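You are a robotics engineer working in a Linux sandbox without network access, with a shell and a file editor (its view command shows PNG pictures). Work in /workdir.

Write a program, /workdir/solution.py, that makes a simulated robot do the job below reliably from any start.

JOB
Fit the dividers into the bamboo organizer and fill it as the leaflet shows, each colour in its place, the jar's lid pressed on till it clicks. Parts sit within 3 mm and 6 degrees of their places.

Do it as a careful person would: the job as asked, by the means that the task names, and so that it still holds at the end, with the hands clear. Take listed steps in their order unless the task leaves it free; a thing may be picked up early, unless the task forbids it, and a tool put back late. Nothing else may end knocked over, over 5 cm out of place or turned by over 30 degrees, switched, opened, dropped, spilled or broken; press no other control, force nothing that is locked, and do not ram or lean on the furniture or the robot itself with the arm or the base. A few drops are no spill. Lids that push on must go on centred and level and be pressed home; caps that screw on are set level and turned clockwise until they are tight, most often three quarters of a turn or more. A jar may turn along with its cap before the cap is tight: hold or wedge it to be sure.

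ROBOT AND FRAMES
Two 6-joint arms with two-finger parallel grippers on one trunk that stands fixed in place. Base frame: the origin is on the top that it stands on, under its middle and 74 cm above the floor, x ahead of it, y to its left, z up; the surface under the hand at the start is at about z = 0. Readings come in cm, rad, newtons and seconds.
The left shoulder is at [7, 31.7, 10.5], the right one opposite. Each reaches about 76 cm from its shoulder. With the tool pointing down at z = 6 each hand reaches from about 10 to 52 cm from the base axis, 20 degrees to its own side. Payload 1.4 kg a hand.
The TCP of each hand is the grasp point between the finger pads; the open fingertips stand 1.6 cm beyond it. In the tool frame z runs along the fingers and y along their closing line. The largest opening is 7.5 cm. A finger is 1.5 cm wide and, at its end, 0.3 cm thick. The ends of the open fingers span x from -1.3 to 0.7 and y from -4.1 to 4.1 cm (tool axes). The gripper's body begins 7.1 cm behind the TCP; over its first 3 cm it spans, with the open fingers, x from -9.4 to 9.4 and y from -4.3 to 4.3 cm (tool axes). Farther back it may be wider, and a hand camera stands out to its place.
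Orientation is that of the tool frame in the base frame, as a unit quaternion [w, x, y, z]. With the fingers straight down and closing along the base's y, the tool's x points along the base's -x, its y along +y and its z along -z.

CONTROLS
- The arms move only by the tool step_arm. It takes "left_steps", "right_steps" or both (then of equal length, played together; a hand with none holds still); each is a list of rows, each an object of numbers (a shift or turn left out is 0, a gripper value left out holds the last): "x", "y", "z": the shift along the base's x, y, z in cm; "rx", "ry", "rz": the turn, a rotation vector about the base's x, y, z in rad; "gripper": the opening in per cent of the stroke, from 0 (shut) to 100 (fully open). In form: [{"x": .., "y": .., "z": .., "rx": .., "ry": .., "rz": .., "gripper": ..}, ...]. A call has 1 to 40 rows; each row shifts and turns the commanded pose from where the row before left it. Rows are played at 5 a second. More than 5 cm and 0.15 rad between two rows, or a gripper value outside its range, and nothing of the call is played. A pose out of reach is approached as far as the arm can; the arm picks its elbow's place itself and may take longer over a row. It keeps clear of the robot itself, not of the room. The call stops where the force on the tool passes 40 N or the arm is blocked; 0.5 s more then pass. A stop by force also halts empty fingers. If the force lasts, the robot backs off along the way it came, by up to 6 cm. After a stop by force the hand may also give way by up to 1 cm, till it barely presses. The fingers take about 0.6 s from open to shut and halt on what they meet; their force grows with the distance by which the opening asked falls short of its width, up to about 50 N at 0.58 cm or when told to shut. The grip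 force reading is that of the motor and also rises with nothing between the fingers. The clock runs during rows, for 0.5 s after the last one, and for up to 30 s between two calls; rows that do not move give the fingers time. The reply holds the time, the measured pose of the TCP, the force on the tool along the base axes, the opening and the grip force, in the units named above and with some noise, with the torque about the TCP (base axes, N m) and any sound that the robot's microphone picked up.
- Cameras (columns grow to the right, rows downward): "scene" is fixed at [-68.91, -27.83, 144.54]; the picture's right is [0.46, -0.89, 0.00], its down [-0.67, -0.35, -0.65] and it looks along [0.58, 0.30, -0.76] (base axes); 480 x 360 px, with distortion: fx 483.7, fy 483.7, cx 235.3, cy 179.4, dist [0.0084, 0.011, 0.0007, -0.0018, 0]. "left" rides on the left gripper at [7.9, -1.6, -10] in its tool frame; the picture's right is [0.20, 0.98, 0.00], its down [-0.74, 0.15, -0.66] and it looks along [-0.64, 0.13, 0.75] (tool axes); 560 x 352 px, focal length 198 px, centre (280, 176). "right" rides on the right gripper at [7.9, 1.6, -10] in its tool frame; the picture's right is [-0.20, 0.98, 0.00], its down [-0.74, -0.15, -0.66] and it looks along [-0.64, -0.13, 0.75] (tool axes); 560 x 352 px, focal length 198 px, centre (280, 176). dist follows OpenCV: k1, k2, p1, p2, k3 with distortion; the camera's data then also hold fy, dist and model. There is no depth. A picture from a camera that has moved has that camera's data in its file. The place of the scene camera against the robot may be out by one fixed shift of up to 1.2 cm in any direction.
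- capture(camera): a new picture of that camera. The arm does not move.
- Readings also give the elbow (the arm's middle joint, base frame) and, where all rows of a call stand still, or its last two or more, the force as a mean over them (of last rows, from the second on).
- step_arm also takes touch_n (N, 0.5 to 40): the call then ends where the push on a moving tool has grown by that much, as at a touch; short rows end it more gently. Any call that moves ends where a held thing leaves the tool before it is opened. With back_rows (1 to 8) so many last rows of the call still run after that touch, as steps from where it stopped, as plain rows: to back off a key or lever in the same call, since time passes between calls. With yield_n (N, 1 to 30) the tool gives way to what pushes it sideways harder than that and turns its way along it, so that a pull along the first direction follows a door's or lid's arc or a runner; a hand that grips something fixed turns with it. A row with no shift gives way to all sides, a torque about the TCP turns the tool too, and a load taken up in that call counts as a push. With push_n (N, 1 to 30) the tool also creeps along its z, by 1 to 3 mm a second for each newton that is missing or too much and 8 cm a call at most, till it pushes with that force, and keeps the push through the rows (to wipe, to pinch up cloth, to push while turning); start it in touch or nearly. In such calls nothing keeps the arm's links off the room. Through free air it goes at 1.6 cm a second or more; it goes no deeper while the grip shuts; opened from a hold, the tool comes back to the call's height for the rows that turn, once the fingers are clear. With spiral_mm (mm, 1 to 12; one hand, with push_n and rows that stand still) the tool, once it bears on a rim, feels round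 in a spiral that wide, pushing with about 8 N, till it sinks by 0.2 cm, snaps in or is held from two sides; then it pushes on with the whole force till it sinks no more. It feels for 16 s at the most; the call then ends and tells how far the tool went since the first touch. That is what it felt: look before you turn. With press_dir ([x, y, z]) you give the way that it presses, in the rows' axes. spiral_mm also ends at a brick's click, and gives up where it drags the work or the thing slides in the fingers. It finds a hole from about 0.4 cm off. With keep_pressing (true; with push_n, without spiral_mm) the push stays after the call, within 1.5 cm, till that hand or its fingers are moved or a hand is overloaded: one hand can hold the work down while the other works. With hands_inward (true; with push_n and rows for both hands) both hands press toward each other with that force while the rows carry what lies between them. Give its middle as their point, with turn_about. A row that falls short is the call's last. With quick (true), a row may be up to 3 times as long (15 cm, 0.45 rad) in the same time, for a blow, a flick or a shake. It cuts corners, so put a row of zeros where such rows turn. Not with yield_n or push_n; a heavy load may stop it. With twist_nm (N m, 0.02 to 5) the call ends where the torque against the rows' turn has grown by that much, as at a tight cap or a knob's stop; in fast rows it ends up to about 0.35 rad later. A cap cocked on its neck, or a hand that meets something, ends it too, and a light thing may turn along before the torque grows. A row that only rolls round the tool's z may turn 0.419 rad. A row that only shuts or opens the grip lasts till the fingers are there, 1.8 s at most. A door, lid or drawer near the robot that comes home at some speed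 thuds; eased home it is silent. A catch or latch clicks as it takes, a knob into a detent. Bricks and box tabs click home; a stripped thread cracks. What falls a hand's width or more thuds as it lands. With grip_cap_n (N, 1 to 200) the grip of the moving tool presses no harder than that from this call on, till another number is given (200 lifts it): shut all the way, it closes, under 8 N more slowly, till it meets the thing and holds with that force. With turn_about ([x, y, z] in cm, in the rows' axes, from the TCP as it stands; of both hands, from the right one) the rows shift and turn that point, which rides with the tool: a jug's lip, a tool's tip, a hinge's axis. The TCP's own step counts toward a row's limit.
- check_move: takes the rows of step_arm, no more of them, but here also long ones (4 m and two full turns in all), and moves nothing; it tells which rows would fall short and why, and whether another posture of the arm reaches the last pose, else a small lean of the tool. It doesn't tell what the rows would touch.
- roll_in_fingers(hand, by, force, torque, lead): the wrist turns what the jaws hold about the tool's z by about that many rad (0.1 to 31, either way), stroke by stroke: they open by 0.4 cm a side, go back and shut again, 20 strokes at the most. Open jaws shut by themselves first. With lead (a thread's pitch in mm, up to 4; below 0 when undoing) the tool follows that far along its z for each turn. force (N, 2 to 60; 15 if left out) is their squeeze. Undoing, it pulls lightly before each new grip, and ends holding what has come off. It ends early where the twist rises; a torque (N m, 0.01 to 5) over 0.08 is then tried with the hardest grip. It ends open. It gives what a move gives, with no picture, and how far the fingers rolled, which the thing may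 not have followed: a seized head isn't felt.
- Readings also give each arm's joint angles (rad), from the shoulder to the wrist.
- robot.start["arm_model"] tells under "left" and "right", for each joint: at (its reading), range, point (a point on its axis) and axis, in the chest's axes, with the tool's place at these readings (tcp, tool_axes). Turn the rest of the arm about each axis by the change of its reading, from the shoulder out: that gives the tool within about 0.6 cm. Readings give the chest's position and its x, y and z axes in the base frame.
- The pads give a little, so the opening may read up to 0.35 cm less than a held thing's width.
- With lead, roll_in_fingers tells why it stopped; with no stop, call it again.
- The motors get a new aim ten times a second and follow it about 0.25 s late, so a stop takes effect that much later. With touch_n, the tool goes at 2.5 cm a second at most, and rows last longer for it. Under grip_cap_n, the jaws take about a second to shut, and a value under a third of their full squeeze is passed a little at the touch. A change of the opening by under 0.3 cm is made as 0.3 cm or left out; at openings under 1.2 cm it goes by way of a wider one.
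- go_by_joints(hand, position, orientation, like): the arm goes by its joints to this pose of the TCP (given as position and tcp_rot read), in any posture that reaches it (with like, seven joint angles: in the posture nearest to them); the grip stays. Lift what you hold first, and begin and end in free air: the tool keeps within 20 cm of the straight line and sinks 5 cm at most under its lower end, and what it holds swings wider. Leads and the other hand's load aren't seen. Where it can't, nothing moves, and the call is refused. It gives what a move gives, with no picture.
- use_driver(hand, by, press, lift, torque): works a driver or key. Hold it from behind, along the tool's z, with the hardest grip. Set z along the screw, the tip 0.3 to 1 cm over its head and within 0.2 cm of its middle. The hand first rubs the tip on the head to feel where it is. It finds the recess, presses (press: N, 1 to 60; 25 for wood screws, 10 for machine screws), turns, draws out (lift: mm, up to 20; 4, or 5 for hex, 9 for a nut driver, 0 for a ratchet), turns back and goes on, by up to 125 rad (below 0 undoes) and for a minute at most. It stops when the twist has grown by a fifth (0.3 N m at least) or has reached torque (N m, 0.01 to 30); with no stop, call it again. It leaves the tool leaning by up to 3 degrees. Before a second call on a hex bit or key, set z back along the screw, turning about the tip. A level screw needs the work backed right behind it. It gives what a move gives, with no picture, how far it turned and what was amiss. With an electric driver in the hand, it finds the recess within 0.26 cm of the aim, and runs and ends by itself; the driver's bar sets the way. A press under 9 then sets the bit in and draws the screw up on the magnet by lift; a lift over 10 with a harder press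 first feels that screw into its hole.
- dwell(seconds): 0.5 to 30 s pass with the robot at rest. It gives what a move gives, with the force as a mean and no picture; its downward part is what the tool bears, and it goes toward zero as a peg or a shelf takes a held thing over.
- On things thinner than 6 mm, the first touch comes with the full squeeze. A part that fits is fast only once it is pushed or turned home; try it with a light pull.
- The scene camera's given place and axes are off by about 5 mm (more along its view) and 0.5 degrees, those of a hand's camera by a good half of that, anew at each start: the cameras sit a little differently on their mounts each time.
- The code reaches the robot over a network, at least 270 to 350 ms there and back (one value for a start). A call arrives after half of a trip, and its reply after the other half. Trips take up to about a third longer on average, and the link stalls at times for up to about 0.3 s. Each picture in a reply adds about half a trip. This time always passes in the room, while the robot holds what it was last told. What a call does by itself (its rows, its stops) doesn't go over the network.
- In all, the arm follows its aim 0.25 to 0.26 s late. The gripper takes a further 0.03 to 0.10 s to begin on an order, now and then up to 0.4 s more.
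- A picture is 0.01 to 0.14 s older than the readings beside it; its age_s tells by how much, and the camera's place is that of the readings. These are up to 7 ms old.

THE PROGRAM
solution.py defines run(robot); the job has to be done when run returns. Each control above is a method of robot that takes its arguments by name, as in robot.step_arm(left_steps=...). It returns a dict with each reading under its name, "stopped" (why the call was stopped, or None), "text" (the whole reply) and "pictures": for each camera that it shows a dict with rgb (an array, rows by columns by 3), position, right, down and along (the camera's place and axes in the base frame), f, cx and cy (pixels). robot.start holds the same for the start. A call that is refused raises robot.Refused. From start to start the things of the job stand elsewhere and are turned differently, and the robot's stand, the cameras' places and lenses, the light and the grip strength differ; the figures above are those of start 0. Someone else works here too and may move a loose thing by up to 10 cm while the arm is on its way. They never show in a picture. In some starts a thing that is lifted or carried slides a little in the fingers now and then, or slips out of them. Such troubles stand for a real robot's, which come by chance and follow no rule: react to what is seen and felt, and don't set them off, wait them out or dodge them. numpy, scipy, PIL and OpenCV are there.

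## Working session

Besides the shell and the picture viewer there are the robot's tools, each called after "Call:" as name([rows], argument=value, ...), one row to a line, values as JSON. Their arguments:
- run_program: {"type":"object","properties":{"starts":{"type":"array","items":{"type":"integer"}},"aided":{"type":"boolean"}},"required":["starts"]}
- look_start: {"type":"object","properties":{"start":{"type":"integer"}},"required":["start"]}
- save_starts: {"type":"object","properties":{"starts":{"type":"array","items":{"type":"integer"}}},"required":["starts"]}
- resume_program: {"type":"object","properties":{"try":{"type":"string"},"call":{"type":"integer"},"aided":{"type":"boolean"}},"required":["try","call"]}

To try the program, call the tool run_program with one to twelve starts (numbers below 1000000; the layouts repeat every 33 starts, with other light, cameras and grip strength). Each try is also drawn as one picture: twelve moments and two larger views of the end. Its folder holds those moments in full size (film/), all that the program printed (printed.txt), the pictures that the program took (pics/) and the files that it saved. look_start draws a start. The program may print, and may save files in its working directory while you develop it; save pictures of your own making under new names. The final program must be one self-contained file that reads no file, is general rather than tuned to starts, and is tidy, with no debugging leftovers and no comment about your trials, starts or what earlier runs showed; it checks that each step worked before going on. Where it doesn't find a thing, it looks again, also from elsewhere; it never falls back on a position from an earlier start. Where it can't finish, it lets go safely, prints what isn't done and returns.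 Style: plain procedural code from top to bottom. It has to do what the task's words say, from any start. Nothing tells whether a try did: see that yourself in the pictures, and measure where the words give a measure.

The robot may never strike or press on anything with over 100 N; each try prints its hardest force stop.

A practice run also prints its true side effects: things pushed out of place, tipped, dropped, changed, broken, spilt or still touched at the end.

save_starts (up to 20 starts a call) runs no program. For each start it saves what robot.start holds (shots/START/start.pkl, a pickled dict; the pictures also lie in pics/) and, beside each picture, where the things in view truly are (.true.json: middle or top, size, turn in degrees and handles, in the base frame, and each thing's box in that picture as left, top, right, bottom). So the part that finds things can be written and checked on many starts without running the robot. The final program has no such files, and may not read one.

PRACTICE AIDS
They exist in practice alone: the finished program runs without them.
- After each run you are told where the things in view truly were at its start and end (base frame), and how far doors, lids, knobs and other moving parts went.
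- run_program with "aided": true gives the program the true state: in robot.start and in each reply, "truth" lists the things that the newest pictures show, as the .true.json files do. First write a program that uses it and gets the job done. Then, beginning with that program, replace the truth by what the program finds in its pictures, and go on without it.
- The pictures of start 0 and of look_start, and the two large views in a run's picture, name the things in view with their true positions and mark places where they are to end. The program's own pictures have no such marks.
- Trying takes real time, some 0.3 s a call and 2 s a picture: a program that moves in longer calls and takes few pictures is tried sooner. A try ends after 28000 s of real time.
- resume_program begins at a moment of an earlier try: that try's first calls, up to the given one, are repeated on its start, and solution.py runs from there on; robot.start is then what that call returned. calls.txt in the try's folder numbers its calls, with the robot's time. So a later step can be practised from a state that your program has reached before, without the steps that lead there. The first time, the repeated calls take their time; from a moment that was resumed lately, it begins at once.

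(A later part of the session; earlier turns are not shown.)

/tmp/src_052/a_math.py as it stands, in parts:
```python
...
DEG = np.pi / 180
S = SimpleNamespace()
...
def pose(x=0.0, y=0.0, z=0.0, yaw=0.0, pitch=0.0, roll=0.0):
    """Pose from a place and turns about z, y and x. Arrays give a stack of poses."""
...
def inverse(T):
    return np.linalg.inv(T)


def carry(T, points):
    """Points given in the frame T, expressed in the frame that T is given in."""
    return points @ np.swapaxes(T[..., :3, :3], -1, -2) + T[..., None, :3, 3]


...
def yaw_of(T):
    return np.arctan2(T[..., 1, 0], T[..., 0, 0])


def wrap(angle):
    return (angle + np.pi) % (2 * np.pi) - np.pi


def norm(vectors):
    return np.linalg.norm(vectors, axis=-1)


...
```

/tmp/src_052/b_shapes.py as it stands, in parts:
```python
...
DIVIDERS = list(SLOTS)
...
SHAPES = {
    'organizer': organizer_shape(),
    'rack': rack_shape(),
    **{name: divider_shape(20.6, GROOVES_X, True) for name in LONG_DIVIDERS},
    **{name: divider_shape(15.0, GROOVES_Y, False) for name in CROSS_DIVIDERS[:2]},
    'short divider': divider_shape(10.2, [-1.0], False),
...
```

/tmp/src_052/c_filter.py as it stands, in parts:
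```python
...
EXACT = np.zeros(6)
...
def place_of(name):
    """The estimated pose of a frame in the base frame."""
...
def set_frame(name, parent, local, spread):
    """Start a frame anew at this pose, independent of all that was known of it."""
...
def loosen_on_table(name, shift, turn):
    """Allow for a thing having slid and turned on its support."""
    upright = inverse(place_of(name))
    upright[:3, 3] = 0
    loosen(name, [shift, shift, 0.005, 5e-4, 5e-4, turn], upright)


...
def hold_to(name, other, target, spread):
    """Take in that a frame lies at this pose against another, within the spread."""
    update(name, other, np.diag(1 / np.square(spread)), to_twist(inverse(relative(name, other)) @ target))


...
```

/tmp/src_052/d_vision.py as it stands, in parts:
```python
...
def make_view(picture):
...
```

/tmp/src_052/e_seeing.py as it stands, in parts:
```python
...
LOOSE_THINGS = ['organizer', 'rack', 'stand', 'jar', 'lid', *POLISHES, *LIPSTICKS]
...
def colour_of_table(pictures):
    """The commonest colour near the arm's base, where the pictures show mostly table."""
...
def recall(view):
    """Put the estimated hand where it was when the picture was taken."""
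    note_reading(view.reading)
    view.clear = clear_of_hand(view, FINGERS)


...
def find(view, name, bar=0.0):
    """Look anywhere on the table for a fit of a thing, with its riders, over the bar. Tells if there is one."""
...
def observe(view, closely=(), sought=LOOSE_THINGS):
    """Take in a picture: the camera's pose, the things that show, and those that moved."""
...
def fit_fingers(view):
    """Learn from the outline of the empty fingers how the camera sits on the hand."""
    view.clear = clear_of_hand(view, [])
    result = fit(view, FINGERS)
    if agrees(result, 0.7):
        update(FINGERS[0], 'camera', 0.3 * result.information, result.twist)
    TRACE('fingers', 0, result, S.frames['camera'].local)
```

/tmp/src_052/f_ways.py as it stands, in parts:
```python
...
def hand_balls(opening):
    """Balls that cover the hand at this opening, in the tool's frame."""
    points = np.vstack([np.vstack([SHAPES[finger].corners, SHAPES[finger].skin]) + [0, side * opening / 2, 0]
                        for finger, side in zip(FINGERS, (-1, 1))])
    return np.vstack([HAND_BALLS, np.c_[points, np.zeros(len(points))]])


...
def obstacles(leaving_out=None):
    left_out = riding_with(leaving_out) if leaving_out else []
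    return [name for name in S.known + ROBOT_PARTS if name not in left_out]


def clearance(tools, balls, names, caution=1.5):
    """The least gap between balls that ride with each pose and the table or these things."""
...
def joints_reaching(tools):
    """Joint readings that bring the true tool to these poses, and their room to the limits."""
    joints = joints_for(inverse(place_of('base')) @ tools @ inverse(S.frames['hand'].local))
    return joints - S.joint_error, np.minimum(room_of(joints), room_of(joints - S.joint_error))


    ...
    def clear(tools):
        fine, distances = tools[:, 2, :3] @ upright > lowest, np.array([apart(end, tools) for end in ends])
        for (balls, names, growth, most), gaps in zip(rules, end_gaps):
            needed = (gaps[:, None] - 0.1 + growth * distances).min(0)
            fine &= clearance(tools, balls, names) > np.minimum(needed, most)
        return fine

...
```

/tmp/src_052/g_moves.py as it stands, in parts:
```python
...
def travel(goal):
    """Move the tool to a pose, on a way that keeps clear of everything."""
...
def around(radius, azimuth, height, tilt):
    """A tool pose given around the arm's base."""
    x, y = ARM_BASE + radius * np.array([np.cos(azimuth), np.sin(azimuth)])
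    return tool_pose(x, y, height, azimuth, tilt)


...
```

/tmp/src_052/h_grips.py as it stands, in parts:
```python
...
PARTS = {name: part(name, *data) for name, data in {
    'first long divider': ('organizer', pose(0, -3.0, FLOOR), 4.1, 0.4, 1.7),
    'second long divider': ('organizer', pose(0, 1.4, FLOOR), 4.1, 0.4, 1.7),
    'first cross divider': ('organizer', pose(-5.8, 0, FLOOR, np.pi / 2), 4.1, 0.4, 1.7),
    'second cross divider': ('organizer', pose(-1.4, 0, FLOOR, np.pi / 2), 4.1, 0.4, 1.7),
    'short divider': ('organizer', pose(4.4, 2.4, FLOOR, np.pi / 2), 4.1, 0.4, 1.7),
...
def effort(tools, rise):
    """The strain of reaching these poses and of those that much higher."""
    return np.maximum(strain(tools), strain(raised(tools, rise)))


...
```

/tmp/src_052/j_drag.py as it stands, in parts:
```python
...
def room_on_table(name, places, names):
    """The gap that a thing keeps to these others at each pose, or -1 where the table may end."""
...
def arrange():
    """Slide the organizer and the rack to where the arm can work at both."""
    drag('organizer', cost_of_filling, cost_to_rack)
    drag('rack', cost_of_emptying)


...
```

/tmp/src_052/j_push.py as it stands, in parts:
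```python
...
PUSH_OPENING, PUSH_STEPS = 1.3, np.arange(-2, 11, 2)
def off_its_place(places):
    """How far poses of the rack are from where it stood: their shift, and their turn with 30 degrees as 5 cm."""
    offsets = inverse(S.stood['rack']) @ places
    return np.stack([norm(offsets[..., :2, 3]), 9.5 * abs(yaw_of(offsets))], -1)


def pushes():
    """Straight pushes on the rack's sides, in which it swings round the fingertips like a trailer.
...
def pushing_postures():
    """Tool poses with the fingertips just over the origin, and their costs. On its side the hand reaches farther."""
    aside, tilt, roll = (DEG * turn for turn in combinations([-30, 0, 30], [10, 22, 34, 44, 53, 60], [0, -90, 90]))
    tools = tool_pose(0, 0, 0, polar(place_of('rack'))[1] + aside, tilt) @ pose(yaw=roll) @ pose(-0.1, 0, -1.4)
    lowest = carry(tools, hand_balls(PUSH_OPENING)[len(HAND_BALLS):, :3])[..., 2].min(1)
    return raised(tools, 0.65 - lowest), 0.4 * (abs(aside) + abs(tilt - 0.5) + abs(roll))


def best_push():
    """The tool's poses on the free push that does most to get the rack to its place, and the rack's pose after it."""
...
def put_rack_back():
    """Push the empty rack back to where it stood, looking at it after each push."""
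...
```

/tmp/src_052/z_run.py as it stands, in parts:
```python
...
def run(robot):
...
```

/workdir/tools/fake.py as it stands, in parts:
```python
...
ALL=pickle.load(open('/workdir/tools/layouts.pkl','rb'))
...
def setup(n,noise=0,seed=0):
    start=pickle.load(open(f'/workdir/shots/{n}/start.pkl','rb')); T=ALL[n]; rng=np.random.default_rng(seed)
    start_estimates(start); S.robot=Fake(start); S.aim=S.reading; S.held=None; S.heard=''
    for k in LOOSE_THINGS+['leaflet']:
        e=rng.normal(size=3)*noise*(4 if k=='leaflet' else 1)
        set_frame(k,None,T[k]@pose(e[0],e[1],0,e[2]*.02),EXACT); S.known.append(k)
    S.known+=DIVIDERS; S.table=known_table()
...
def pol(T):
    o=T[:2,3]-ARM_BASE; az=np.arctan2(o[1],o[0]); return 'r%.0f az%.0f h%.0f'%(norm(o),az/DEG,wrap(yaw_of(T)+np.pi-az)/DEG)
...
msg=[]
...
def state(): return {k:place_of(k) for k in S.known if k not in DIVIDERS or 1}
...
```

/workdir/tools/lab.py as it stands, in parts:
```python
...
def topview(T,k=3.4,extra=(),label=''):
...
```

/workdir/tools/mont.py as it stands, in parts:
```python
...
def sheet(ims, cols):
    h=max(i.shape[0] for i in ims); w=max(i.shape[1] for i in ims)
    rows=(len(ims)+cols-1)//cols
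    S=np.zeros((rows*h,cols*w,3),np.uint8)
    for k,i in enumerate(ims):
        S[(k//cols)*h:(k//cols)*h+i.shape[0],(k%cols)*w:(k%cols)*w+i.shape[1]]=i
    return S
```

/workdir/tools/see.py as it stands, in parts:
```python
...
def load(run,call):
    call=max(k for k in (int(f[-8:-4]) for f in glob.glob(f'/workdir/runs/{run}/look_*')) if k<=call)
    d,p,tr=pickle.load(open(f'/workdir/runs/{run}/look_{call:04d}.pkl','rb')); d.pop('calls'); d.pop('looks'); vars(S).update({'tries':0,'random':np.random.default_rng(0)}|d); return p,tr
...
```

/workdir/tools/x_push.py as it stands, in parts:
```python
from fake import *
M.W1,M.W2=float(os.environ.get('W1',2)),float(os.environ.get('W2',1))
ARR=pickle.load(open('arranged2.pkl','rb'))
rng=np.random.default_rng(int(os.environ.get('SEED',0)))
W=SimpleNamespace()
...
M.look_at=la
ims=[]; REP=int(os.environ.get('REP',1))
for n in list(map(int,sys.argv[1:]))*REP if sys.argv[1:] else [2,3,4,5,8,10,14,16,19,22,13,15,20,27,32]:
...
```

```bash
cd /workdir; cat src/g_moves.py; cat src/c_filter.py | sed -n 1,160p; grep -n "def make_view" -A22 src/d_vision.py
```

```text
# ---------------------------------------------------------------- moves

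STROKE = 7.5


def row_of(step):
    return dict(zip(('x', 'y', 'z', 'rx', 'ry', 'rz'), step.tolist()))


def play(aims):
    """Lead the commanded pose through these readings."""
    rows = []
    for step in map(difference, [S.aim, *aims], aims):
        count = int(max(norm(step[:3]) / 4.5, norm(step[3:]) / 0.14)) + 1
        rows += [row_of(step / count)] * count
    S.aim = aims[-1]
    for first in range(0, len(rows), 40):
        send(rows[first:first + 40])


def send(rows, **options):
    note_reply(S.robot.step_arm(left_steps=rows, **options))
    short = 'out of reach' in S.reply['text']
    if S.reply['stopped'] or short:
        S.aim = S.reading
    if S.reply['stopped'] or short and 'x' in rows[0]:
        raise Trouble(f"the arm stopped: {S.reply['stopped'] or 'out of reach'}")
    if S.held and not still_holds():
        raise Trouble(f'the {S.held} slipped out')


def still_holds():
    return S.opening > 0.32 * S.width


def eased(count):
    """Shares of a way that starts and ends gently."""
    return (1 - np.cos(np.linspace(0, np.pi, int(count) + 2)[1:])) / 2


def reading_for(tool):
    joints, room = joints_reaching(tool)
    if np.min(room) < -0.01:
        raise NoWay('a pose is out of reach')
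    return links_of(joints)[-1]


def robot_allows(aims, first):
    """Ask the robot if it keeps clear of itself at these readings, from the first one that counts."""
    rows = [row_of(step) for step in map(difference, [S.aim, *aims], aims)]
    text = S.robot.check_move(left_steps=rows)['text']
    return 'would meet' not in text or int(re.findall(r'\d+', text.split('(')[0])[-1]) <= first


def clear_of_body(tools):
    """Tell if the robot allows these tool poses, and the lowest of them with a little to spare."""
    lowest = tools[tools[:, 2, 3].argmin()]
    towards = [0.6 * unit(centre - lowest[:2, 3]) for centre in (ARM_BASE, np.zeros(2))]
    joints = joints_reaching(np.array([*tools, *[pose(*shift, -0.35) @ lowest for shift in towards]]))[0]
    return robot_allows(links_of(np.vstack([np.linspace(joints_for(S.aim), joints[0], 9)[1:], joints[1:]]))[-1], 7)


def slide(goal, pace=1.0):
    """Move the tool straight to a pose, by about the pace in cm a row."""
    aim = reading_for(goal)
    step = difference(S.aim, aim)
    play([shifted(S.aim, share * step) for share in eased(apart(S.aim, aim) / pace)])


def travel(goal):
    """Move the tool to a pose, on a way that keeps clear of everything."""
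    for detour in (False, False, True, True, True):
        way = way_to(goal, detour)
        if way is None:
            continue
        way[0] = joints_for(S.aim)
        aims = []
        for a, b in zip(way, way[1:]):
            count = max(abs(b - a) @ [45, 35, 25, 20, 18, 8] / 3.5, abs(b - a).max() / 0.07)
            aims += [links_of(a + share * (b - a))[-1] for share in eased((1.5 if S.held else 1) * count + 1)]
        if robot_allows(aims[::-1 - len(aims) // 40][::-1], 1):
            break
    else:
        raise NoWay('there is no free way')
    play(aims)
    if norm(difference(S.reading, S.aim)[:3]) > 0.7 and norm(S.reply['left_contact_force']) > 12:
        raise Trouble('the hand is blocked')
    S.aim = shifted(S.aim, 0.3 * difference(S.aim, S.reading))


def nudge(step):
    """Move the commanded pose on by a small shift and turn."""
    play([shifted(S.aim, share * step) for share in eased(norm(step * [1, 1, 1, 12, 12, 12]) / 0.8)])


def settle(goal, tolerance):
    """Correct the tool's pose by the readings until it is within the tolerance."""
    for _ in range(4):
        step = difference(S.reading, reading_for(goal))
        if norm(step * [1, 1, 0.6, 4, 4, 6]) < tolerance:
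            return
        nudge(step)


def set_opening(opening):
    send([{'gripper': float(np.clip(100 * opening / STROKE, 0, 100))}], grip_cap_n=200)


def take_picture():
    return S.robot.capture(camera='left')['pictures']['left']


def look(*closely):
    """Take a picture and learn from it. Its view has the names of the things that were seen."""
    if S.held:
        loosen(S.held, [0.03, 0.005, 0.03, 0.001, 0.01, 0.001], relative('hand', S.held))
    view = make_view(take_picture())
    observe(view, closely)
    return view


def around(radius, azimuth, height, tilt):
    """A tool pose given around the arm's base."""
    x, y = ARM_BASE + radius * np.array([np.cos(azimuth), np.sin(azimuth)])
    return tool_pose(x, y, height, azimuth, tilt)


def look_at(point, heading, *closely, tilt=12 * DEG):
    """Go to where the camera sees this point, about along the heading, and look."""
    headings, tilts, heights = combinations(heading + np.arange(-120, 121, 15) * DEG,
                                            np.arange(0, 49, 8) * DEG, [11, 13, 15, 17])
    tools = tool_pose(0, 0, heights, headings, tilts)
    eyes, rays = (tools @ S.mount)[:, :3, 3], tools[:, :3, :3] @ [-0.33, 0.05, 0.94]
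    tools[:, :2, 3] += point[:2] - (eyes + rays * (point[2] - eyes[:, 2:]) / rays[:, 2:])[:, :2]
    costs = strain(tools) + 3 * abs(headings - heading) + 4 * abs(tilts - tilt) + 0.3 * abs(heights - 13)
    costs[clearance(tools, moving_balls(), obstacles(S.held) + ['body zone']) < 1.5] = np.inf
    if not np.isfinite(costs.min()):
        raise NoWay('a place cannot be looked at')
    travel(tools[costs.argmin()])
    return look(*closely)


# ---------------------------------------------------------------- estimates

EXACT = np.zeros(6)
HAND_SPREAD = np.repeat([0.13, 0.3 * DEG], 3)
JOINT_ERROR_SPREAD = np.array([0.7, 0.9, 1.0, 4.0, 1.5, 2.0]) * DEG


def start_estimates(start):
    """Set up the joints' errors and a frame for each part of the arm and each shape."""
    names = ['base', 'hand', 'camera', *SHAPES]
    S.frames = {name: SimpleNamespace(parent=None, local=np.eye(4), at=slice(6 * k + 6, 6 * k + 12))
                for k, name in enumerate(names)}
    S.joint_error = np.zeros(6)
    S.covariance = np.diag(np.r_[JOINT_ERROR_SPREAD ** 2, np.zeros(6 * len(names))])
    S.known, S.lost, S.fallen, S.held, S.stood = [], set(), set(), None, {}
    S.tried, S.random, S.taken_from, S.snapped = [], np.random.default_rng(0), np.eye(4), False
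    S.mount = inverse(read_pose(start)) @ camera_pose(start['pictures']['left'])
    set_frame('base', None, np.eye(4), [2.0] * 3 + [0.8 * DEG] * 3)
    set_frame('hand', 'arm', np.eye(4), HAND_SPREAD)
    set_frame('camera', 'hand', S.mount, [0.25] * 3 + [0.35 * DEG] * 3)
    for finger in FINGERS:
        set_frame(finger, 'hand', np.eye(4), EXACT)
    set_frame('arm base', None, pose(*ARM_BASE), EXACT)
    set_frame('right hand', None, pose(*start['right_position']), EXACT)
    for divider, y in SLOTS.items():
        set_frame(divider, 'rack', pose(0, y, SLOT_FLOOR), [0.1, 0.04, 0.01, 0.01, 0.001, 0.003])
    # In the middle of the work space the fingertips are read right to some millimetres.
    S.reading = tool_pose(40, 24, 8, 0, 0)
    note_reading(S.reading)
    hold_to('hand', None, S.reading, [0.6] * 3 + [1.0] * 3)
    note_reply(start)
    S.aim = S.reading


def read_pose(reply):
    T = pose(*reply['left_position'])
    T[:3, :3] = Rotation.from_quat(np.roll(reply['left_tcp_rot'], -1)).as_matrix()
    return T


def camera_pose(picture):
    T = pose(*picture['position'])
    axes = np.array([picture['right'], picture['down'], picture['along']]).T
    T[:3, :3] = Rotation.from_matrix(axes).as_matrix()
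    return T


def note_reply(reply):
    S.reply = reply
    S.opening = reply['left_opening']
    for finger, side in zip(FINGERS, (-1, 1)):
        S.frames[finger].local = pose(y=side * S.opening / 2)
    note_reading(read_pose(reply))


def note_reading(reading):
    """Take in a new pose reading. The farther the hand went, the less its error is known."""
    kept = np.exp(-apart(S.reading, reading) / 30)
    hand = S.frames['hand']
    hand.local = from_twist(kept * to_twist(hand.local))
    S.covariance[hand.at] *= kept
    S.covariance[:, hand.at] *= kept
    loosen('hand', np.sqrt(1 - kept ** 2) * HAND_SPREAD)
    S.reading, S.joints = reading, joints_for(reading)
    work_out_arm()


def work_out_arm():
    S.arm = links_of(S.joints + S.joint_error)[-1]
    S.screws = joint_screws(S.joints + S.joint_error)


def place_of(name):
    """The estimated pose of a frame in the base frame."""
    if name is None:
        return np.eye(4)
    if name == 'arm':
        return S.frames['base'].local @ S.arm
    return place_of(S.frames[name].parent) @ S.frames[name].local


def relative(name, other):
    return inverse(place_of(other)) @ place_of(name)


def sensitivity(name, other=None):
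    """How the pose of a frame against another, in its own axes, depends on the state."""
    rows = np.zeros((6, len(S.covariance)))
    for link, sign in ((name, 1), (other, -1)):
        while link is not None:
            if link == 'arm':
                rows[:, :6] += sign * adjoint(place_of('base')) @ S.screws
                link = 'base'
            rows[:, S.frames[link].at] += sign * adjoint(place_of(link))
            link = S.frames[link].parent
    return adjoint(inverse(place_of(name))) @ rows


def uncertainty(name, other=None):
    rows = sensitivity(name, other)
    return rows @ S.covariance @ rows.T


def set_frame(name, parent, local, spread):
    """Start a frame anew at this pose, independent of all that was known of it."""
    frame = S.frames[name]
    frame.parent, frame.local = parent, np.array(local)
    S.covariance[frame.at] = 0
    S.covariance[:, frame.at] = 0
    loosen(name, spread)


def loosen(name, spread, axes=np.eye(4)):
    """Allow for a frame having moved by this much, along axes that are given in it."""
    at, change = S.frames[name].at, adjoint(axes) * spread
    S.covariance[at, at] += change @ change.T


def loosen_on_table(name, shift, turn):
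    """Allow for a thing having slid and turned on its support."""
    upright = inverse(place_of(name))
    upright[:3, 3] = 0
    loosen(name, [shift, shift, 0.005, 5e-4, 5e-4, turn], upright)


def attach(name, parent):
    """From now on the frame rides with this parent."""
    frame = S.frames[name]
    change = np.eye(len(S.covariance))
    change[frame.at] = sensitivity(name, parent)
    frame.local, frame.parent = relative(name, parent), parent
    S.covariance = change @ S.covariance @ change.T


def update(name, other, information, twist):
    """Take in that a frame lies off by this twist against another."""
    rows = sensitivity(name, other)
    spread = S.covariance @ rows.T
    gain = spread @ np.linalg.solve(np.eye(6) + information @ rows @ spread, information)
    S.covariance = S.covariance - gain @ spread.T
    S.covariance = (S.covariance + S.covariance.T) / 2
    change = gain @ twist
    S.joint_error = S.joint_error + change[:6]
    work_out_arm()
    for frame in S.frames.values():
        frame.local = frame.local @ from_twist(change[frame.at])


def hold_to(name, other, target, spread):
    """Take in that a frame lies at this pose against another, within the spread."""
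    update(name, other, np.diag(1 / np.square(spread)), to_twist(inverse(relative(name, other)) @ target))


def riding_with(name):
    """A known thing and all that rides with it."""
    return [name] + [rider for other in S.known if S.frames[other].parent == name
                     for rider in riding_with(other)]
41:def make_view(picture):
42-    rgb = picture['rgb'].astype(np.float32)
43-    features = colour_features(cv2.GaussianBlur(rgb, (0, 0), 0.6))
44-    view = SimpleNamespace(rgb=rgb, features=features, likely=colour_likelihoods(features), shares={},
45-                           focal=picture['f'],
46-                           centre=np.array([picture['cx'], picture['cy']]) - 0.5,
47-                           reading=camera_pose(picture) @ inverse(S.mount))
48-    tone = np.sqrt(cv2.GaussianBlur(rgb, (0, 0), 0.7) / S.table_colour.astype(np.float32))
49-    view.slopes = [cv2.Scharr(tone, -1, *order) / 32 for order in ((1, 0), (0, 1))]
50-    return view
51-
52-
53-def clear_of_hand(view, fingers):
54-    """The part of the picture that neither the gripper's body nor these fingers hide."""
55-    clear = np.zeros(view.rgb.shape[:2], np.float32)
56-    clear[2:-2, 2:-2] = 1
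57-    outlines = [carry(relative('hand', 'camera'), GRIPPER_BODY)]
58-    for finger in fingers:
59-        outlines += np.split(carry(relative(finger, 'camera'), SHAPES[finger].corners), 2)
60-    for outline in outlines:
61-        hull = cv2.convexHull(project(view, outline).round().astype(np.int32))
62-        cv2.fillConvexPoly(clear, hull, 0)
63-        cv2.polylines(clear, [hull], True, 0, 5)
```

```bash
cd /workdir/tools; export OMP_NUM_THREADS=1 OPENBLAS_NUM_THREADS=1; cat > rackm.py <<'E'
"""measure the rack in an unaided run's hand pictures, against the organizer's true end pose"""
from fake import *
import glob,json
def pic(f):
    p=json.load(open(f[:-3]+'json')); p['rgb']=cv2.imread(f)[...,::-1].copy(); return p
def measure(run,org,lo,hi):
    n=int(run.split('start')[-1])%33; setup(n); fs=sorted(glob.glob(f'/workdir/runs/{run}/pics/*_left.png'))
    S.table_colour=colour_of_table([pic(f) for f in fs[1:9]])
    set_frame('organizer',None,pose(org[0],org[1],0,org[2]*DEG),EXACT)
    for k in DIVIDERS: set_frame(k,'organizer',PARTS[k].place,EXACT)
    S.known=['organizer','rack','leaflet',*DIVIDERS]; S.lost={'rack'}; out=[]
    for f in fs:
        k=int(f.split('/')[-1].split('_')[0])
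        if lo<=k<=hi:
            v=make_view(pic(f)); recall(v); fit_fingers(v)
            if not out: S.lost.add('organizer'); o=S.frames['organizer'].local.copy()
            if not out:
                find(v,'organizer'); hold_to('organizer',None,o,[.02,.02,.02,.001,.001,.002])
            loosen_on_table('rack',2,.2); observe(v,(),['rack'])
            if 'rack' not in v.seen: S.lost.add('rack'); observe(v,(),['rack'])
            R=place_of('rack'); o2=inverse(ALL[n]['rack'])@R
            print(k,sorted(v.seen),R[:2,3],'%.0f'%(yaw_of(R)/DEG),pol(R),'off %.1f cm %.0f deg'%(norm(o2[:2,3]),wrap(2*yaw_of(o2))/2/DEG)); out.append((k,R))
    return out
if __name__=='__main__':
    measure(sys.argv[1],list(map(float,sys.argv[2:5])),int(sys.argv[5]),int(sys.argv[6]))
E
python3 rackm.py 052_start137 48.5 22.1 147 413 469
```

```text
413 ['organizer', 'rack'] [52.25 -0.24] 147 r55 az-33 h0 off 25.1 cm -9 deg
416 ['organizer', 'rack'] [52.21 -0.24] 147 r55 az-33 h0 off 25.1 cm -9 deg
420 ['rack'] [52.21 -0.25] 147 r55 az-33 h0 off 25.1 cm -9 deg
427 ['organizer', 'rack'] [59.99 -2.53] 152 r63 az-31 h3 off 18.4 cm -4 deg
431 ['rack'] [60.   -2.55] 152 r63 az-31 h3 off 18.4 cm -4 deg
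437 ['organizer', 'rack'] [67.18  4.23] 149 r66 az-23 h-8 off 9.7 cm -7 deg
441 ['rack'] [67.17  4.23] 149 r66 az-23 h-8 off 9.7 cm -7 deg
448 ['organizer', 'rack'] [70.49  8.19] 144 r68 az-19 h-17 off 7.1 cm -12 deg
452 ['rack'] [70.52  8.16] 144 r68 az-19 h-17 off 7.0 cm -12 deg
458 ['organizer', 'rack'] [71.36  8.95] 143 r69 az-18 h-19 off 6.7 cm -13 deg
463 ['organizer', 'rack'] [71.44  8.93] 143 r69 az-18 h-19 off 6.6 cm -13 deg
469 ['organizer', 'rack'] [72.58  8.16] 151 r70 az-18 h-11 off 5.3 cm -5 deg
```

```bash
cd /workdir/tools; export OMP_NUM_THREADS=1 OPENBLAS_NUM_THREADS=1; cat > /tmp/w137.py <<'E'
import sys; sys.path.insert(0,'/workdir/tools')
from fake import *
setup(5); travel(around(27,0,17,.4))
set_frame('organizer',None,pose(48.5,22.1,0,147*DEG),EXACT)
for k in DIVIDERS: set_frame(k,'organizer',PARTS[k].place,EXACT)
S.stood={'rack':ALL[5]['rack']}; S.tried=[]
print(ALL[5]['rack'][:2,3],pol(ALL[5]['rack']))
for P in [(52.2,-.2,147),(60,-2.5,152),(67.2,4.2,149),(70.5,8.2,144),(71.4,8.9,143),(72.6,8.2,151)]:
    set_frame('rack',None,pose(P[0],P[1],0,P[2]*DEG),EXACT)
    try:
        tools,place=best_push(); G=tools[0]; S.tried.append(G)
        print(P,'%.1f->%.1f'%(norm(off_its_place(place_of('rack'))),norm(off_its_place(place))),place[:2,3],'%.0f'%(yaw_of(place)/DEG),'[%dcm t%.0f r%.0f]'%(2*len(tools)-4,np.arccos(-G[2,2])/DEG,np.arctan2(G[2,1],-G[2,0])/DEG),G[:2,3])
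    except NoGrip as e: print(P,e)
tips,moves,holds=pushes(); tips,places=carry(place_of('rack'),tips),place_of('rack')@moves
gaps=room_on_table('rack',places.reshape(-1,4,4),obstacles('rack')).reshape(holds.shape); left=norm(off_its_place(places))
print('holds',holds[:,1].sum(),'better',(holds&(left<left[0,0]-.5)).any(1).sum(),'gaps',gaps[0,0],'room',(holds&(left<left[0,0]-.5)&(gaps>1.2)).any(1).sum())
some=np.flatnonzero((holds&(left<left[0,0]-.5)&(gaps>1.2)).any(1))
postures,costs=pushing_postures(); tools=pose(*np.moveaxis(tips[some],-1,0))[:,None]@postures[:,None]
q=joints_reaching(tools)[0]; ef=effort(tools,3)
balls=hand_balls(PUSH_OPENING)*[1,1,1,1.25]
ok=np.isfinite(ef[...,:3]).all(-1); print('reach',ok.sum()); ok2=ok&(q[...,:3,1]<66*DEG).all(-1); print('shoulder',ok2.sum())
for nm in obstacles('rack'):
    c=np.min([clearance(tools[ok2,s],balls,[nm]) for s in range(3)],0)
    if c.min()<.6: print(nm,c.max(),(c>.6).sum())
print(clearance(tools[ok2,0],balls,['rack']).max())
bx=lambda T:carry(T,SHAPES['rack'].half*np.array([[1,1,0],[1,-1,0],[-1,-1,0],[-1,1,0]]))
cv2.imwrite('/workdir/v/a.png',topview(state(),6,label='137',extra=[(bx(ALL[5]['rack']),(0,255,0))]))
E
python3 /tmp/w137.py; sed -n 1,143p ../src/f_ways.py
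```

```text
[76.8  5. ] r75 az-19 h-5
(52.2, -0.2, 147) 25.2->18.5 [59.89 -2.41] 148 [8cm t22 r90] [44.54  2.04]
(60, -2.5, 152) 18.4->10.5 [66.3   5.18] 157 [10cm t44 r0] [ 52.07 -10.49]
(67.2, 4.2, 149) 9.7->6.2 [71.64  8.23] 149 [6cm t44 r90] [57.9  -3.12]
(70.5, 8.2, 144) 7.3->6.0 [71.51  7.69] 153 [2cm t34 r90] [61.4   9.01]
(71.4, 8.9, 143) 7.0->5.4 [72.38  8.09] 152 [2cm t34 r90] [63.53 11.3 ]
(72.6, 8.2, 151) the rack cannot be pushed any nearer to its place
holds 200 better 32 gaps 1.35 room 32
reach 542
shoulder 486
organizer 0.3005107294206062 0
stand 0.6499999999999999 353
jar 0.6499999999999999 353
lid 0.6499999999999999 353
red polish 0.6499999999999999 353
teal polish 0.6499999999999999 353
yellow polish 0.6499999999999999 353
blue polish 0.6499999999999999 353
pink lipstick 0.6499999999999999 353
orange lipstick 0.6499999999999999 353
purple lipstick 0.6499999999999999 353
leaflet 0.6499999999999999 353
first long divider 0.6499999999999999 94
second long divider 0.6499999999999999 68
first cross divider 0.6499999999999999 134
second cross divider 0.6499999999999999 291
short divider 0.6499999999999999 353
trunk 0.6499999999999999 353
arm base 0.6499999999999999 353
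right hand 0.6499999999999999 353
0.6499999999999999


# ---------------------------------------------------------------- clearance and free ways

FAR = 2.0
HAND_BALLS = np.array([(x, y, z, 2.4) for x in (-7, -1.6) for y in (-2.6, 2.6) for z in (-9.3, -13)] +
                      [(-4.3, 0, -10, 3), (4, -1, -11, 2), (8.7, -1.7, -11, 2.1),
                       (-4.4, 0, -17, 5), (-4.4, 0, -23, 5), (-8.6, -2.9, -6.8, 1.5), (-8.6, 2.9, -6.8, 1.5)])


def skin_of(name, frame):
    """Points on a thing and on what rides with it, as balls without radius in this frame."""
    points = np.vstack([carry(relative(part, frame), SHAPES[part].skin) for part in riding_with(name)])
    return np.c_[points, np.zeros(len(points))]


def hand_balls(opening):
    """Balls that cover the hand at this opening, in the tool's frame."""
    points = np.vstack([np.vstack([SHAPES[finger].corners, SHAPES[finger].skin]) + [0, side * opening / 2, 0]
                        for finger, side in zip(FINGERS, (-1, 1))])
    return np.vstack([HAND_BALLS, np.c_[points, np.zeros(len(points))]])


def moving_balls():
    """Balls that cover the hand as it is now, and what it holds."""
    return np.vstack([hand_balls(S.opening), skin_of(S.held, 'hand')]) if S.held else hand_balls(S.opening)


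def obstacles(leaving_out=None):
    left_out = riding_with(leaving_out) if leaving_out else []
    return [name for name in S.known + ROBOT_PARTS if name not in left_out]


def clearance(tools, balls, names, caution=1.5):
    """The least gap between balls that ride with each pose and the table or these things."""
    if len(tools) * len(balls) > 300000:
        return np.hstack([clearance(some, balls, names, caution) for some in np.array_split(tools, 2)])
    points = carry(tools, balls[:, :3])
    radii = np.broadcast_to(balls[:, 3], points.shape[:-1])
    gaps = np.minimum(points[..., 2] - radii, FAR)
    low, high = (points - radii[..., None]).min(1), (points + radii[..., None]).max(1)
    for name in names:
        model, T = SHAPES[name], place_of(name)
        margin = caution if name == 'leaflet' else 0
        middle, half = carry(T, model.middle)[0], abs(T[:3, :3]) @ model.half + FAR + margin
        close = np.flatnonzero(((low < middle + half) & (high > middle - half)).all(-1))
        local = (points[close] - T[:3, 3]) @ T[:3, :3]
        outside = norm(np.maximum(abs(local - model.middle) - model.half, 0))
        rows, columns = np.nonzero(outside - radii[close] < FAR + margin)
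        heights = local[rows, columns] @ model.planes[..., :3].transpose(0, 2, 1) + model.planes[:, None, :, 3]
        gap = np.maximum(heights.max(-1).min(0), np.where(outside > 0, outside, -np.inf)[rows, columns])
        at = close[rows], columns
        gaps[at] = np.minimum(gaps[at], gap - radii[at] - margin)
    return gaps.min(1)


def joints_reaching(tools):
    """Joint readings that bring the true tool to these poses, and their room to the limits."""
    joints = joints_for(inverse(place_of('base')) @ tools @ inverse(S.frames['hand'].local))
    return joints - S.joint_error, np.minimum(room_of(joints), room_of(joints - S.joint_error))


def true_tools(joints):
    return place_of('base') @ links_of(joints + S.joint_error)[-1] @ S.frames['hand'].local


def strain(tools):
    """A cost for poses near the limits of the arm. It is infinite beyond them."""
    room = joints_reaching(tools)[1]
    return np.where(room > 0.05, 6 * np.exp(-room.clip(0) / 0.08), np.inf)


def crowding(tools, costs, balls, names):
    """The costs with a share added for small gaps. Each cost has its poses in the last axis."""
    costs, usable = costs.copy(), np.isfinite(costs)
    if usable.any():
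        gaps = clearance(tools[usable].reshape(-1, 4, 4), balls, names).reshape(usable.sum(), -1).min(1)
        costs[usable] += np.where(gaps > 0.12, 6 * np.exp(-gaps.clip(0) / 0.3), np.inf)
    return costs


def shortest_way(states, weights, free):
    """The shortest free way over the states from the first to the second one, or None."""
    gaps = norm((states[:, None] - states) * weights)
    by_way_of = np.full(gaps.shape, np.inf)
    by_way_of[0, 0], ways = 0, {}
    for _ in range(2500):
        a, b = np.unravel_index((by_way_of + 1.3 * gaps[1]).argmin(), gaps.shape)
        cost, by_way_of[a, b] = by_way_of[a, b], np.inf
        if not np.isfinite(cost):
            break
        if a == b or free(np.linspace(states[a], states[b], int(gaps[a, b] / 1.2) + 2)):
            ways[b] = ways.get(a, []) + [states[b]]
            if b == 1:
                return np.array(ways[b])
            by_way_of[b] = cost + gaps[b] + 2
            by_way_of[:, list(ways)] = np.inf
    return None


def way_to(goal, detour):
    """Joint readings on a free way for the hand, and what it holds, to this pose, or None.

    Near its ends the way may be as tight as they are. A detour gets away from the robot sooner,
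    but may pass closer to things, lean the held part farther and leave it less room to slide down.
    """
    target, room = joints_reaching(goal)
    if room < 0.01:
        raise NoWay('a pose is out of reach')
    ends = np.array([place_of('hand'), goal])
    # A rule keeps some balls from some things, by a gap that grows away from the ends up to a limit.
    rules = [(moving_balls(), obstacles(S.held), *((0.25, 1.1) if detour else (0.3, 1.5))),
             (moving_balls(), ['body zone'], 0.25 if detour else 0.08, 1.5)]
    if S.held and not detour:
        rules.append((skin_of(S.held, 'hand') - 1.5 * np.r_[ends[0, 2, :3], 0], obstacles(S.held), 0.3, 0.7))
    end_gaps = [clearance(ends, balls, names) for balls, names, _, _ in rules]
    upright = relative(S.held, 'hand')[:3, 2] if S.held else np.zeros(3)
    lowest = (ends[:, 2, :3] @ upright).min() - (0.15 if detour else 0.02)

    def clear(tools):
        fine, distances = tools[:, 2, :3] @ upright > lowest, np.array([apart(end, tools) for end in ends])
        for (balls, names, growth, most), gaps in zip(rules, end_gaps):
            needed = (gaps[:, None] - 0.1 + growth * distances).min(0)
            fine &= clearance(tools, balls, names) > np.minimum(needed, most)
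        return fine

    states = np.array([S.joints, target])
    if clear(true_tools(np.linspace(*states, int(apart(*ends) / 1.2) + 3))).all() and not detour:
        return states
    blend = S.random.uniform(-0.6, 1.6, (900, 1)).clip(0, 1)
    joints = S.joints + blend * (target - S.joints)
    up, out, aside, swing = S.random.uniform([0, -9, -0.12, -0.1], [11, 3, 0.12, 0.45], (900, 4)).T
    tools, radial = true_tools(joints), pose(yaw=-joints[:, 0])
    places = tools[:, :3, 3] + (radial @ pose(out, 30 * aside, up))[:, :3, 3]
    tools = radial @ pose(pitch=-swing) @ inverse(radial) @ tools
    tools[:, :3, 3] = places
    steps = np.array([1.5, 3, 5])[:, None]
    tools = np.vstack([*ends @ pose(z=-steps), *raised(ends, steps), tools])
    joints, room = joints_reaching(tools)
    reached = room > np.where(np.arange(len(tools)) < 12, 0.01, 0.08)
    joints, tools = joints[reached], tools[reached]
    states = np.vstack([states, joints[clear(tools)][:200]])
    return shortest_way(states, [35, 30, 22, 20, 18, 12], lambda line: clear(true_tools(line)).all())
```

View /workdir/v/a.png

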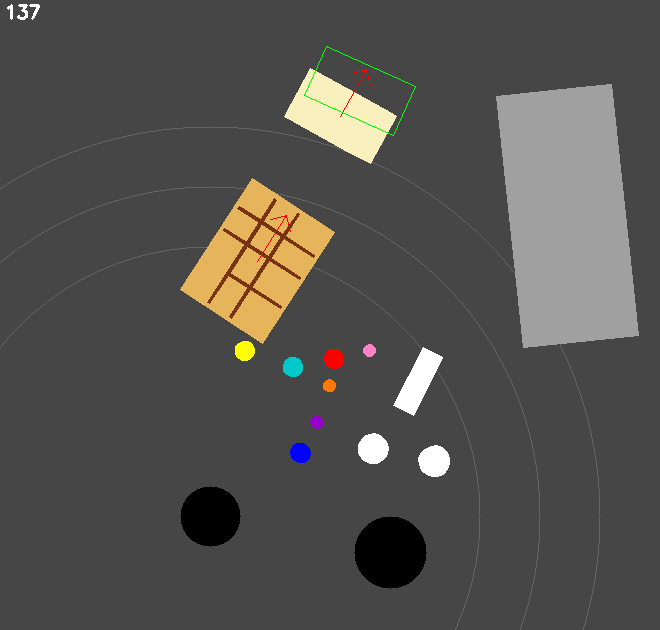

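```bash
cd /workdir/tools; export OMP_NUM_THREADS=1 OPENBLAS_NUM_THREADS=1
cat > x_arr3.py <<'E'
from fake import *
OUT=[]
for seed in range(6):
  for n in [2,3,4,5,8,10,14,16,19,22,13,15,27,32]:
    setup(n,0.35,100*seed+n); t0=time.time()
    try:
        travel(around(27,0,17,.4)); st=state(); M.arrange()
        OUT.append((n,st,state()))
        print(n,pol(place_of('organizer')),pol(place_of('rack')),'%.0fs'%(time.time()-t0),flush=True)
    except Trouble as e: print(n,'!!!',e)
    pickle.dump(OUT,open('arranged3.pkl','wb'))
E
timeout 560 python3 x_arr3.py | sort -n -s -k1,1
```

```text
2 r47 az-30 h-27 r56 az-8 h-2 10s
2 r45 az-31 h-19 r55 az-9 h9 9s
2 r44 az-31 h-15 r56 az-11 h-2 9s
2 r46 az-32 h-22 r56 az-11 h-1 9s
3 r44 az-31 h-37 r56 az-7 h-5 10s
3 r44 az-29 h-37 r56 az-7 h-5 10s
3 r44 az-29 h-31 r56 az-8 h2 10s
3 r43 az-29 h-38 r56 az-7 h-4 10s
4 r40 az-32 h-25 r56 az-14 h3 10s
4 r40 az-34 h-31 r56 az-17 h-2 10s
4 r39 az-33 h-30 r56 az-14 h3 10s
4 r40 az-34 h-31 r56 az-16 h3 10s
5 r39 az-9 h-65 r56 az-26 h-4 10s
5 r44 az-10 h-23 r56 az-34 h-4 11s
5 r43 az-9 h-23 r56 az-32 h-4 11s
5 r43 az-9 h-24 r56 az-32 h-5 12s
8 r47 az-13 h-52 r56 az-37 h-1 12s
8 r46 az-14 h-57 r57 az-35 h1 14s
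8 r46 az-13 h-52 r56 az-36 h4 12s
8 r47 az-14 h-51 r56 az-38 h0 12s
10 r36 az-6 h-46 r56 az-18 h7 12s
10 r35 az-4 h-39 r56 az-13 h7 10s
10 r34 az-5 h-39 r56 az-13 h2 12s
10 r35 az-3 h-45 r56 az-13 h2 10s
13 r32 az-10 h-13 r51 az11 h30 9s
13 r30 az-9 h-12 r52 az8 h24 9s
13 r30 az-10 h-14 r53 az3 h23 8s
13 r32 az-10 h-13 r49 az12 h35 9s
14 r46 az-9 h-43 r53 az-35 h20 10s
14 r45 az-9 h-35 r54 az-34 h14 9s
14 r47 az-11 h-40 r53 az-36 h20 8s
14 r48 az-10 h-47 r52 az-35 h28 11s
15 r32 az-6 h-15 r49 az16 h41 10s
15 r31 az-2 h-15 r48 az19 h41 12s
15 r32 az-4 h-8 r49 az18 h40 11s
15 r33 az-6 h-14 r49 az16 h42 12s
16 r44 az-8 h-45 r57 az-28 h-0 9s
16 r40 az-7 h-45 r56 az-22 h-0 10s
16 r42 az-7 h-32 r57 az-29 h-1 10s
16 r40 az-8 h-58 r56 az-26 h5 10s
19 r48 az-35 h-39 r54 az-9 h-14 10s
19 r48 az-34 h-51 r55 az-8 h-8 9s
19 r47 az-31 h-52 r54 az-6 h-14 12s
19 r48 az-34 h-39 r55 az-8 h-8 10s
22 r44 az-5 h-46 r56 az-25 h0 8s
22 r43 az-4 h-51 r57 az-22 h1 7s
22 r42 az-5 h-56 r56 az-24 h0 9s
22 r44 az-5 h-50 r56 az-27 h6 8s
27 r34 az-9 h-13 r52 az17 h23 11s
27 r34 az-8 h-16 r51 az17 h29 12s
27 r33 az-9 h-14 r51 az16 h29 11s
32 r34 az-12 h-17 r50 az10 h38 11s
32 r33 az-12 h-12 r49 az11 h38 12s
32 r34 az-12 h-17 r49 az10 h38 11s
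```

```bash
cd /workdir/tools; export OMP_NUM_THREADS=1 OPENBLAS_NUM_THREADS=1
python3 - <<'E'
s=open('x_push.py').read()
head=s[:s.index("ims=[]; REP")].replace("ARR=pickle.load(open('arranged2.pkl','rb'))","ARR=pickle.load(open('arranged3.pkl','rb'))").replace("M.W1,M.W2=float(os.environ.get('W1',2)),float(os.environ.get('W2',1))\n","")
head+='''
import io,contextlib
only=list(map(int,sys.argv[1:])); res=[]; ims=[]
for rep in range(int(os.environ.get('REP',1))):
  for i,(n,st,ar) in enumerate(ARR):
    if only and n not in only: continue
    rng=np.random.default_rng(1000*rep+i+int(os.environ.get('SEED',0))*100000)
    setup(n); msg.clear(); t0=time.time(); travel(around(27,0,17,.4))
    for k in LOOSE_THINGS+['leaflet']: set_frame(k,None,ar[k],EXACT)
    for k in DIVIDERS: set_frame(k,'organizer',PARTS[k].place,EXACT)
    P=ar['organizer']@pose(*rng.normal(size=2)*0.8,0,rng.normal()*0.05)
    if room_on_table('organizer',P[None],obstacles('organizer'))[0]>.3: set_frame('organizer',None,P,EXACT)
    P=ar['rack']@pose(*rng.normal(size=2)*1.2,0,rng.normal()*0.1)
    if room_on_table('rack',P[None],obstacles('rack'))[0]>1: set_frame('rack',None,P,EXACT)
    S.stood={'rack':st['rack']}; W.rack=place_of('rack'); W.rho2=rng.uniform(24,70); W.mu=rng.uniform(0.15,0.6); W.n=0; W.trail=[]
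    with contextlib.redirect_stdout(io.StringIO()): put_rack_back()
    o=inverse(S.stood['rack'])@W.rack; bad=norm(o[:2,3])>4.4 or abs(yaw_of(o))>26*DEG; res.append((norm(o[:2,3]),abs(yaw_of(o))/DEG,W.n,time.time()-t0,any('GAP-' in m for m in msg)))
    if bad or os.environ.get('ALL'):
        print(n,i,'mu %.1f'%W.mu,W.n,'END %.1f cm %.0f deg'%(norm(o[:2,3]),yaw_of(o)/DEG),' '.join(m for m in msg if m[0]!='{'),flush=True)
        bx=lambda T:carry(T,SHAPES['rack'].half*np.array([[1,1,0],[1,-1,0],[-1,-1,0],[-1,1,0]]))
        ims.append(topview(state(),2.6,label=str(n),extra=[(bx(st['rack']),(0,255,0)),(bx(ar['rack']),(0,0,255))]+[(bx(T),(255,128,0)) for T in W.trail[:-1]]))
res=np.array(res); print('n',len(res),'over5',((res[:,0]>5)|(res[:,1]>30)).sum(),'over4.4',(res[:,0]>4.4).sum(),'mean',res.mean(0))
if ims: cv2.imwrite('/workdir/v/a.png',sheet(ims[:15],5))
'''
open('x_push2.py','w').write(head)
E
time REP=3 python3 x_push2.py
```

```text
8 4 mu 0.2 6 END 4.5 cm -10 deg 26.3>18.4(19.3)[10cm t34 r90] 19.3>10.7(10.4)[10cm t53 r90] 10.4>7.2(7.4)[6cm t53 r90] 7.4>6.0(6.9)[2cm t44 r90] 6.9>5.6(6.3)[2cm t44 r90] 6.3>4.9(4.8)[2cm t44 r90]
8 18 mu 0.4 4 END 6.9 cm 4 deg 25.3>18.3(17.8)[10cm t44 r90] GAP-1.6 17.8>12.6(12.6)[8cm t53 r-90] GAP-1.8 12.6>9.2(8.9)[4cm t60 r-90] GAP-0.9 8.9>7.5(6.9)[2cm t60 r-90] GAP-0.6
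14 34 mu 0.2 0 END 27.1 cm -33 deg 
8 46 mu 0.5 7 END 5.5 cm -0 deg 24.8>18.8(18.9)[10cm t34 r0] 18.9>11.6(12.1)[10cm t44 r90] 12.1>10.5(11.3)[2cm t44 r90] 11.3>10.1(9.8)[2cm t44 r0] 9.8>8.8(8.6)[2cm t44 r90] 8.6>6.9(6.6)[2cm t34 r90] 6.6>5.3(5.5)[2cm t44 r90]
n 162 over5 3 over4.4 4 mean [1.76 5.81 2.52 1.52 0.02]
real	4m8.495s
user	3m59.425s
sys	0m6.996s
```

View /workdir/v/a.png

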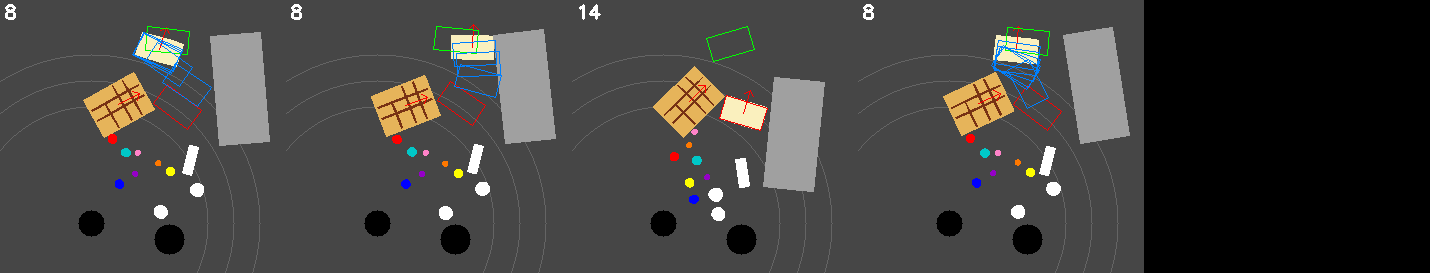

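```bash
cd /workdir; export OMP_NUM_THREADS=1 OPENBLAS_NUM_THREADS=1; cat tools/ed.py; grep -n "def tool_pose" -A8 src/*.py; grep -n "def raised" -A8 src/*.py;  grep -n "def effort(" -A8 src/*.py; grep -n "def cost_of_repeating" -A8 src/*.py; grep -n "def pose(" -A16 src/a_math.py; grep -n "def carry" -A6 src/a_math.py
```

```text
def sub(p,old,new,count=1):
    p='/workdir/src/'+p.removesuffix('.py')+'.py'; s=open(p).read(); assert s.count(old)>=1,('NOT FOUND',old[:60]); assert count!=1 or s.count(old)==1,('MANY',old[:60]); open(p,'w').write(s.replace(old,new))
def fn(p,name,new):
    """replace a top-level function"""
    import re
    p='/workdir/src/'+p.removesuffix('.py')+'.py'; s=open(p).read(); m=re.search(r'^def %s\(.*?(?=^\S|\Z)'%name,s[:],re.S|re.M)
    a=s.index('def %s('%name); b=re.search(r'\n\n\n(?=\S)',s[a:]); b=a+b.start()+1 if b else len(s)
    open(p,'w').write(s[:a]+new.strip('\n')+'\n'+s[b:] if new.strip() else s[:a]+s[b+2:])
src/a_math.py:51:def tool_pose(x, y, z, heading, tilt):
src/a_math.py-52-    """Tool pointing down, its fingertips swung out along the heading by the tilt."""
src/a_math.py-53-    return pose(x, y, z, heading, np.pi - tilt)
src/a_math.py-54-
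src/a_math.py-55-
src/a_math.py-56-def inverse(T):
src/a_math.py-57-    return np.linalg.inv(T)
src/a_math.py-58-
src/a_math.py-59-
src/a_math.py:95:def raised(T, height):
src/a_math.py-96-    return pose(z=height) @ T
src/a_math.py-97-
src/a_math.py-98-
src/a_math.py-99-def apart(start, goals):
src/a_math.py-100-    """How far a pose is from others, a turn counting as the way of a point 12 cm out."""
src/a_math.py-101-    return norm(goals[..., :3, 3] - start[:3, 3]) + 8.5 * norm(norm(goals[..., :3, :3] - start[:3, :3]))
src/a_math.py-102-
src/a_math.py-103-
src/h_grips.py:69:def effort(tools, rise):
src/h_grips.py-70-    """The strain of reaching these poses and of those that much higher."""
src/h_grips.py-71-    return np.maximum(strain(tools), strain(raised(tools, rise)))
src/h_grips.py-72-
src/h_grips.py-73-
src/h_grips.py-74-def ways_to_and_from(tools, rise):
src/h_grips.py-75-    """The poses on the way to these tool poses from behind, and on the way up from them."""
src/h_grips.py-76-    return np.stack([tools @ BACK, tools @ pose(z=-1.5), tools, raised(tools, rise / 2), raised(tools, rise)], -3)
src/h_grips.py-77-
src/h_grips.py:97:def cost_of_repeating(tools):
src/h_grips.py-98-    return sum(5 * (apart(tool, tools) < 2.5) for tool in S.tried)
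src/h_grips.py-99-
src/h_grips.py-100-
src/h_grips.py-101-def cheapest_grip(name, grips, costs):
src/h_grips.py-102-    """The row and column of the cheapest grip on a part that the robot allows. Grips tried before cost more."""
src/h_grips.py-103-    tools = place_of(name) @ grips
src/h_grips.py-104-    costs = costs + cost_of_repeating(tools)
src/h_grips.py-105-    for _ in range(30):
40:def pose(x=0.0, y=0.0, z=0.0, yaw=0.0, pitch=0.0, roll=0.0):
41-    """Pose from a place and turns about z, y and x. Arrays give a stack of poses."""
42-    x, y, z, yaw, pitch, roll = np.broadcast_arrays(x, y, z, yaw, pitch, roll)
43-    ca, sa, cb, sb, cc, sc = (f(a) for a in (yaw, pitch, roll) for f in (np.cos, np.sin))
44-    zero = np.zeros(x.shape)
45-    rows = [ca * cb, ca * sb * sc - sa * cc, ca * sb * cc + sa * sc, x,
46-            sa * cb, sa * sb * sc + ca * cc, sa * sb * cc - ca * sc, y,
47-            -sb, cb * sc, cb * cc, z, zero, zero, zero, zero + 1]
48-    return np.stack(rows, -1).reshape(x.shape + (4, 4))
49-
50-
51-def tool_pose(x, y, z, heading, tilt):
52-    """Tool pointing down, its fingertips swung out along the heading by the tilt."""
53-    return pose(x, y, z, heading, np.pi - tilt)
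54-
55-
56-def inverse(T):
60:def carry(T, points):
61-    """Points given in the frame T, expressed in the frame that T is given in."""
62-    return points @ np.swapaxes(T[..., :3, :3], -1, -2) + T[..., None, :3, 3]
63-
64-
65-def from_twist(twist):
66-    T = np.eye(4)
```

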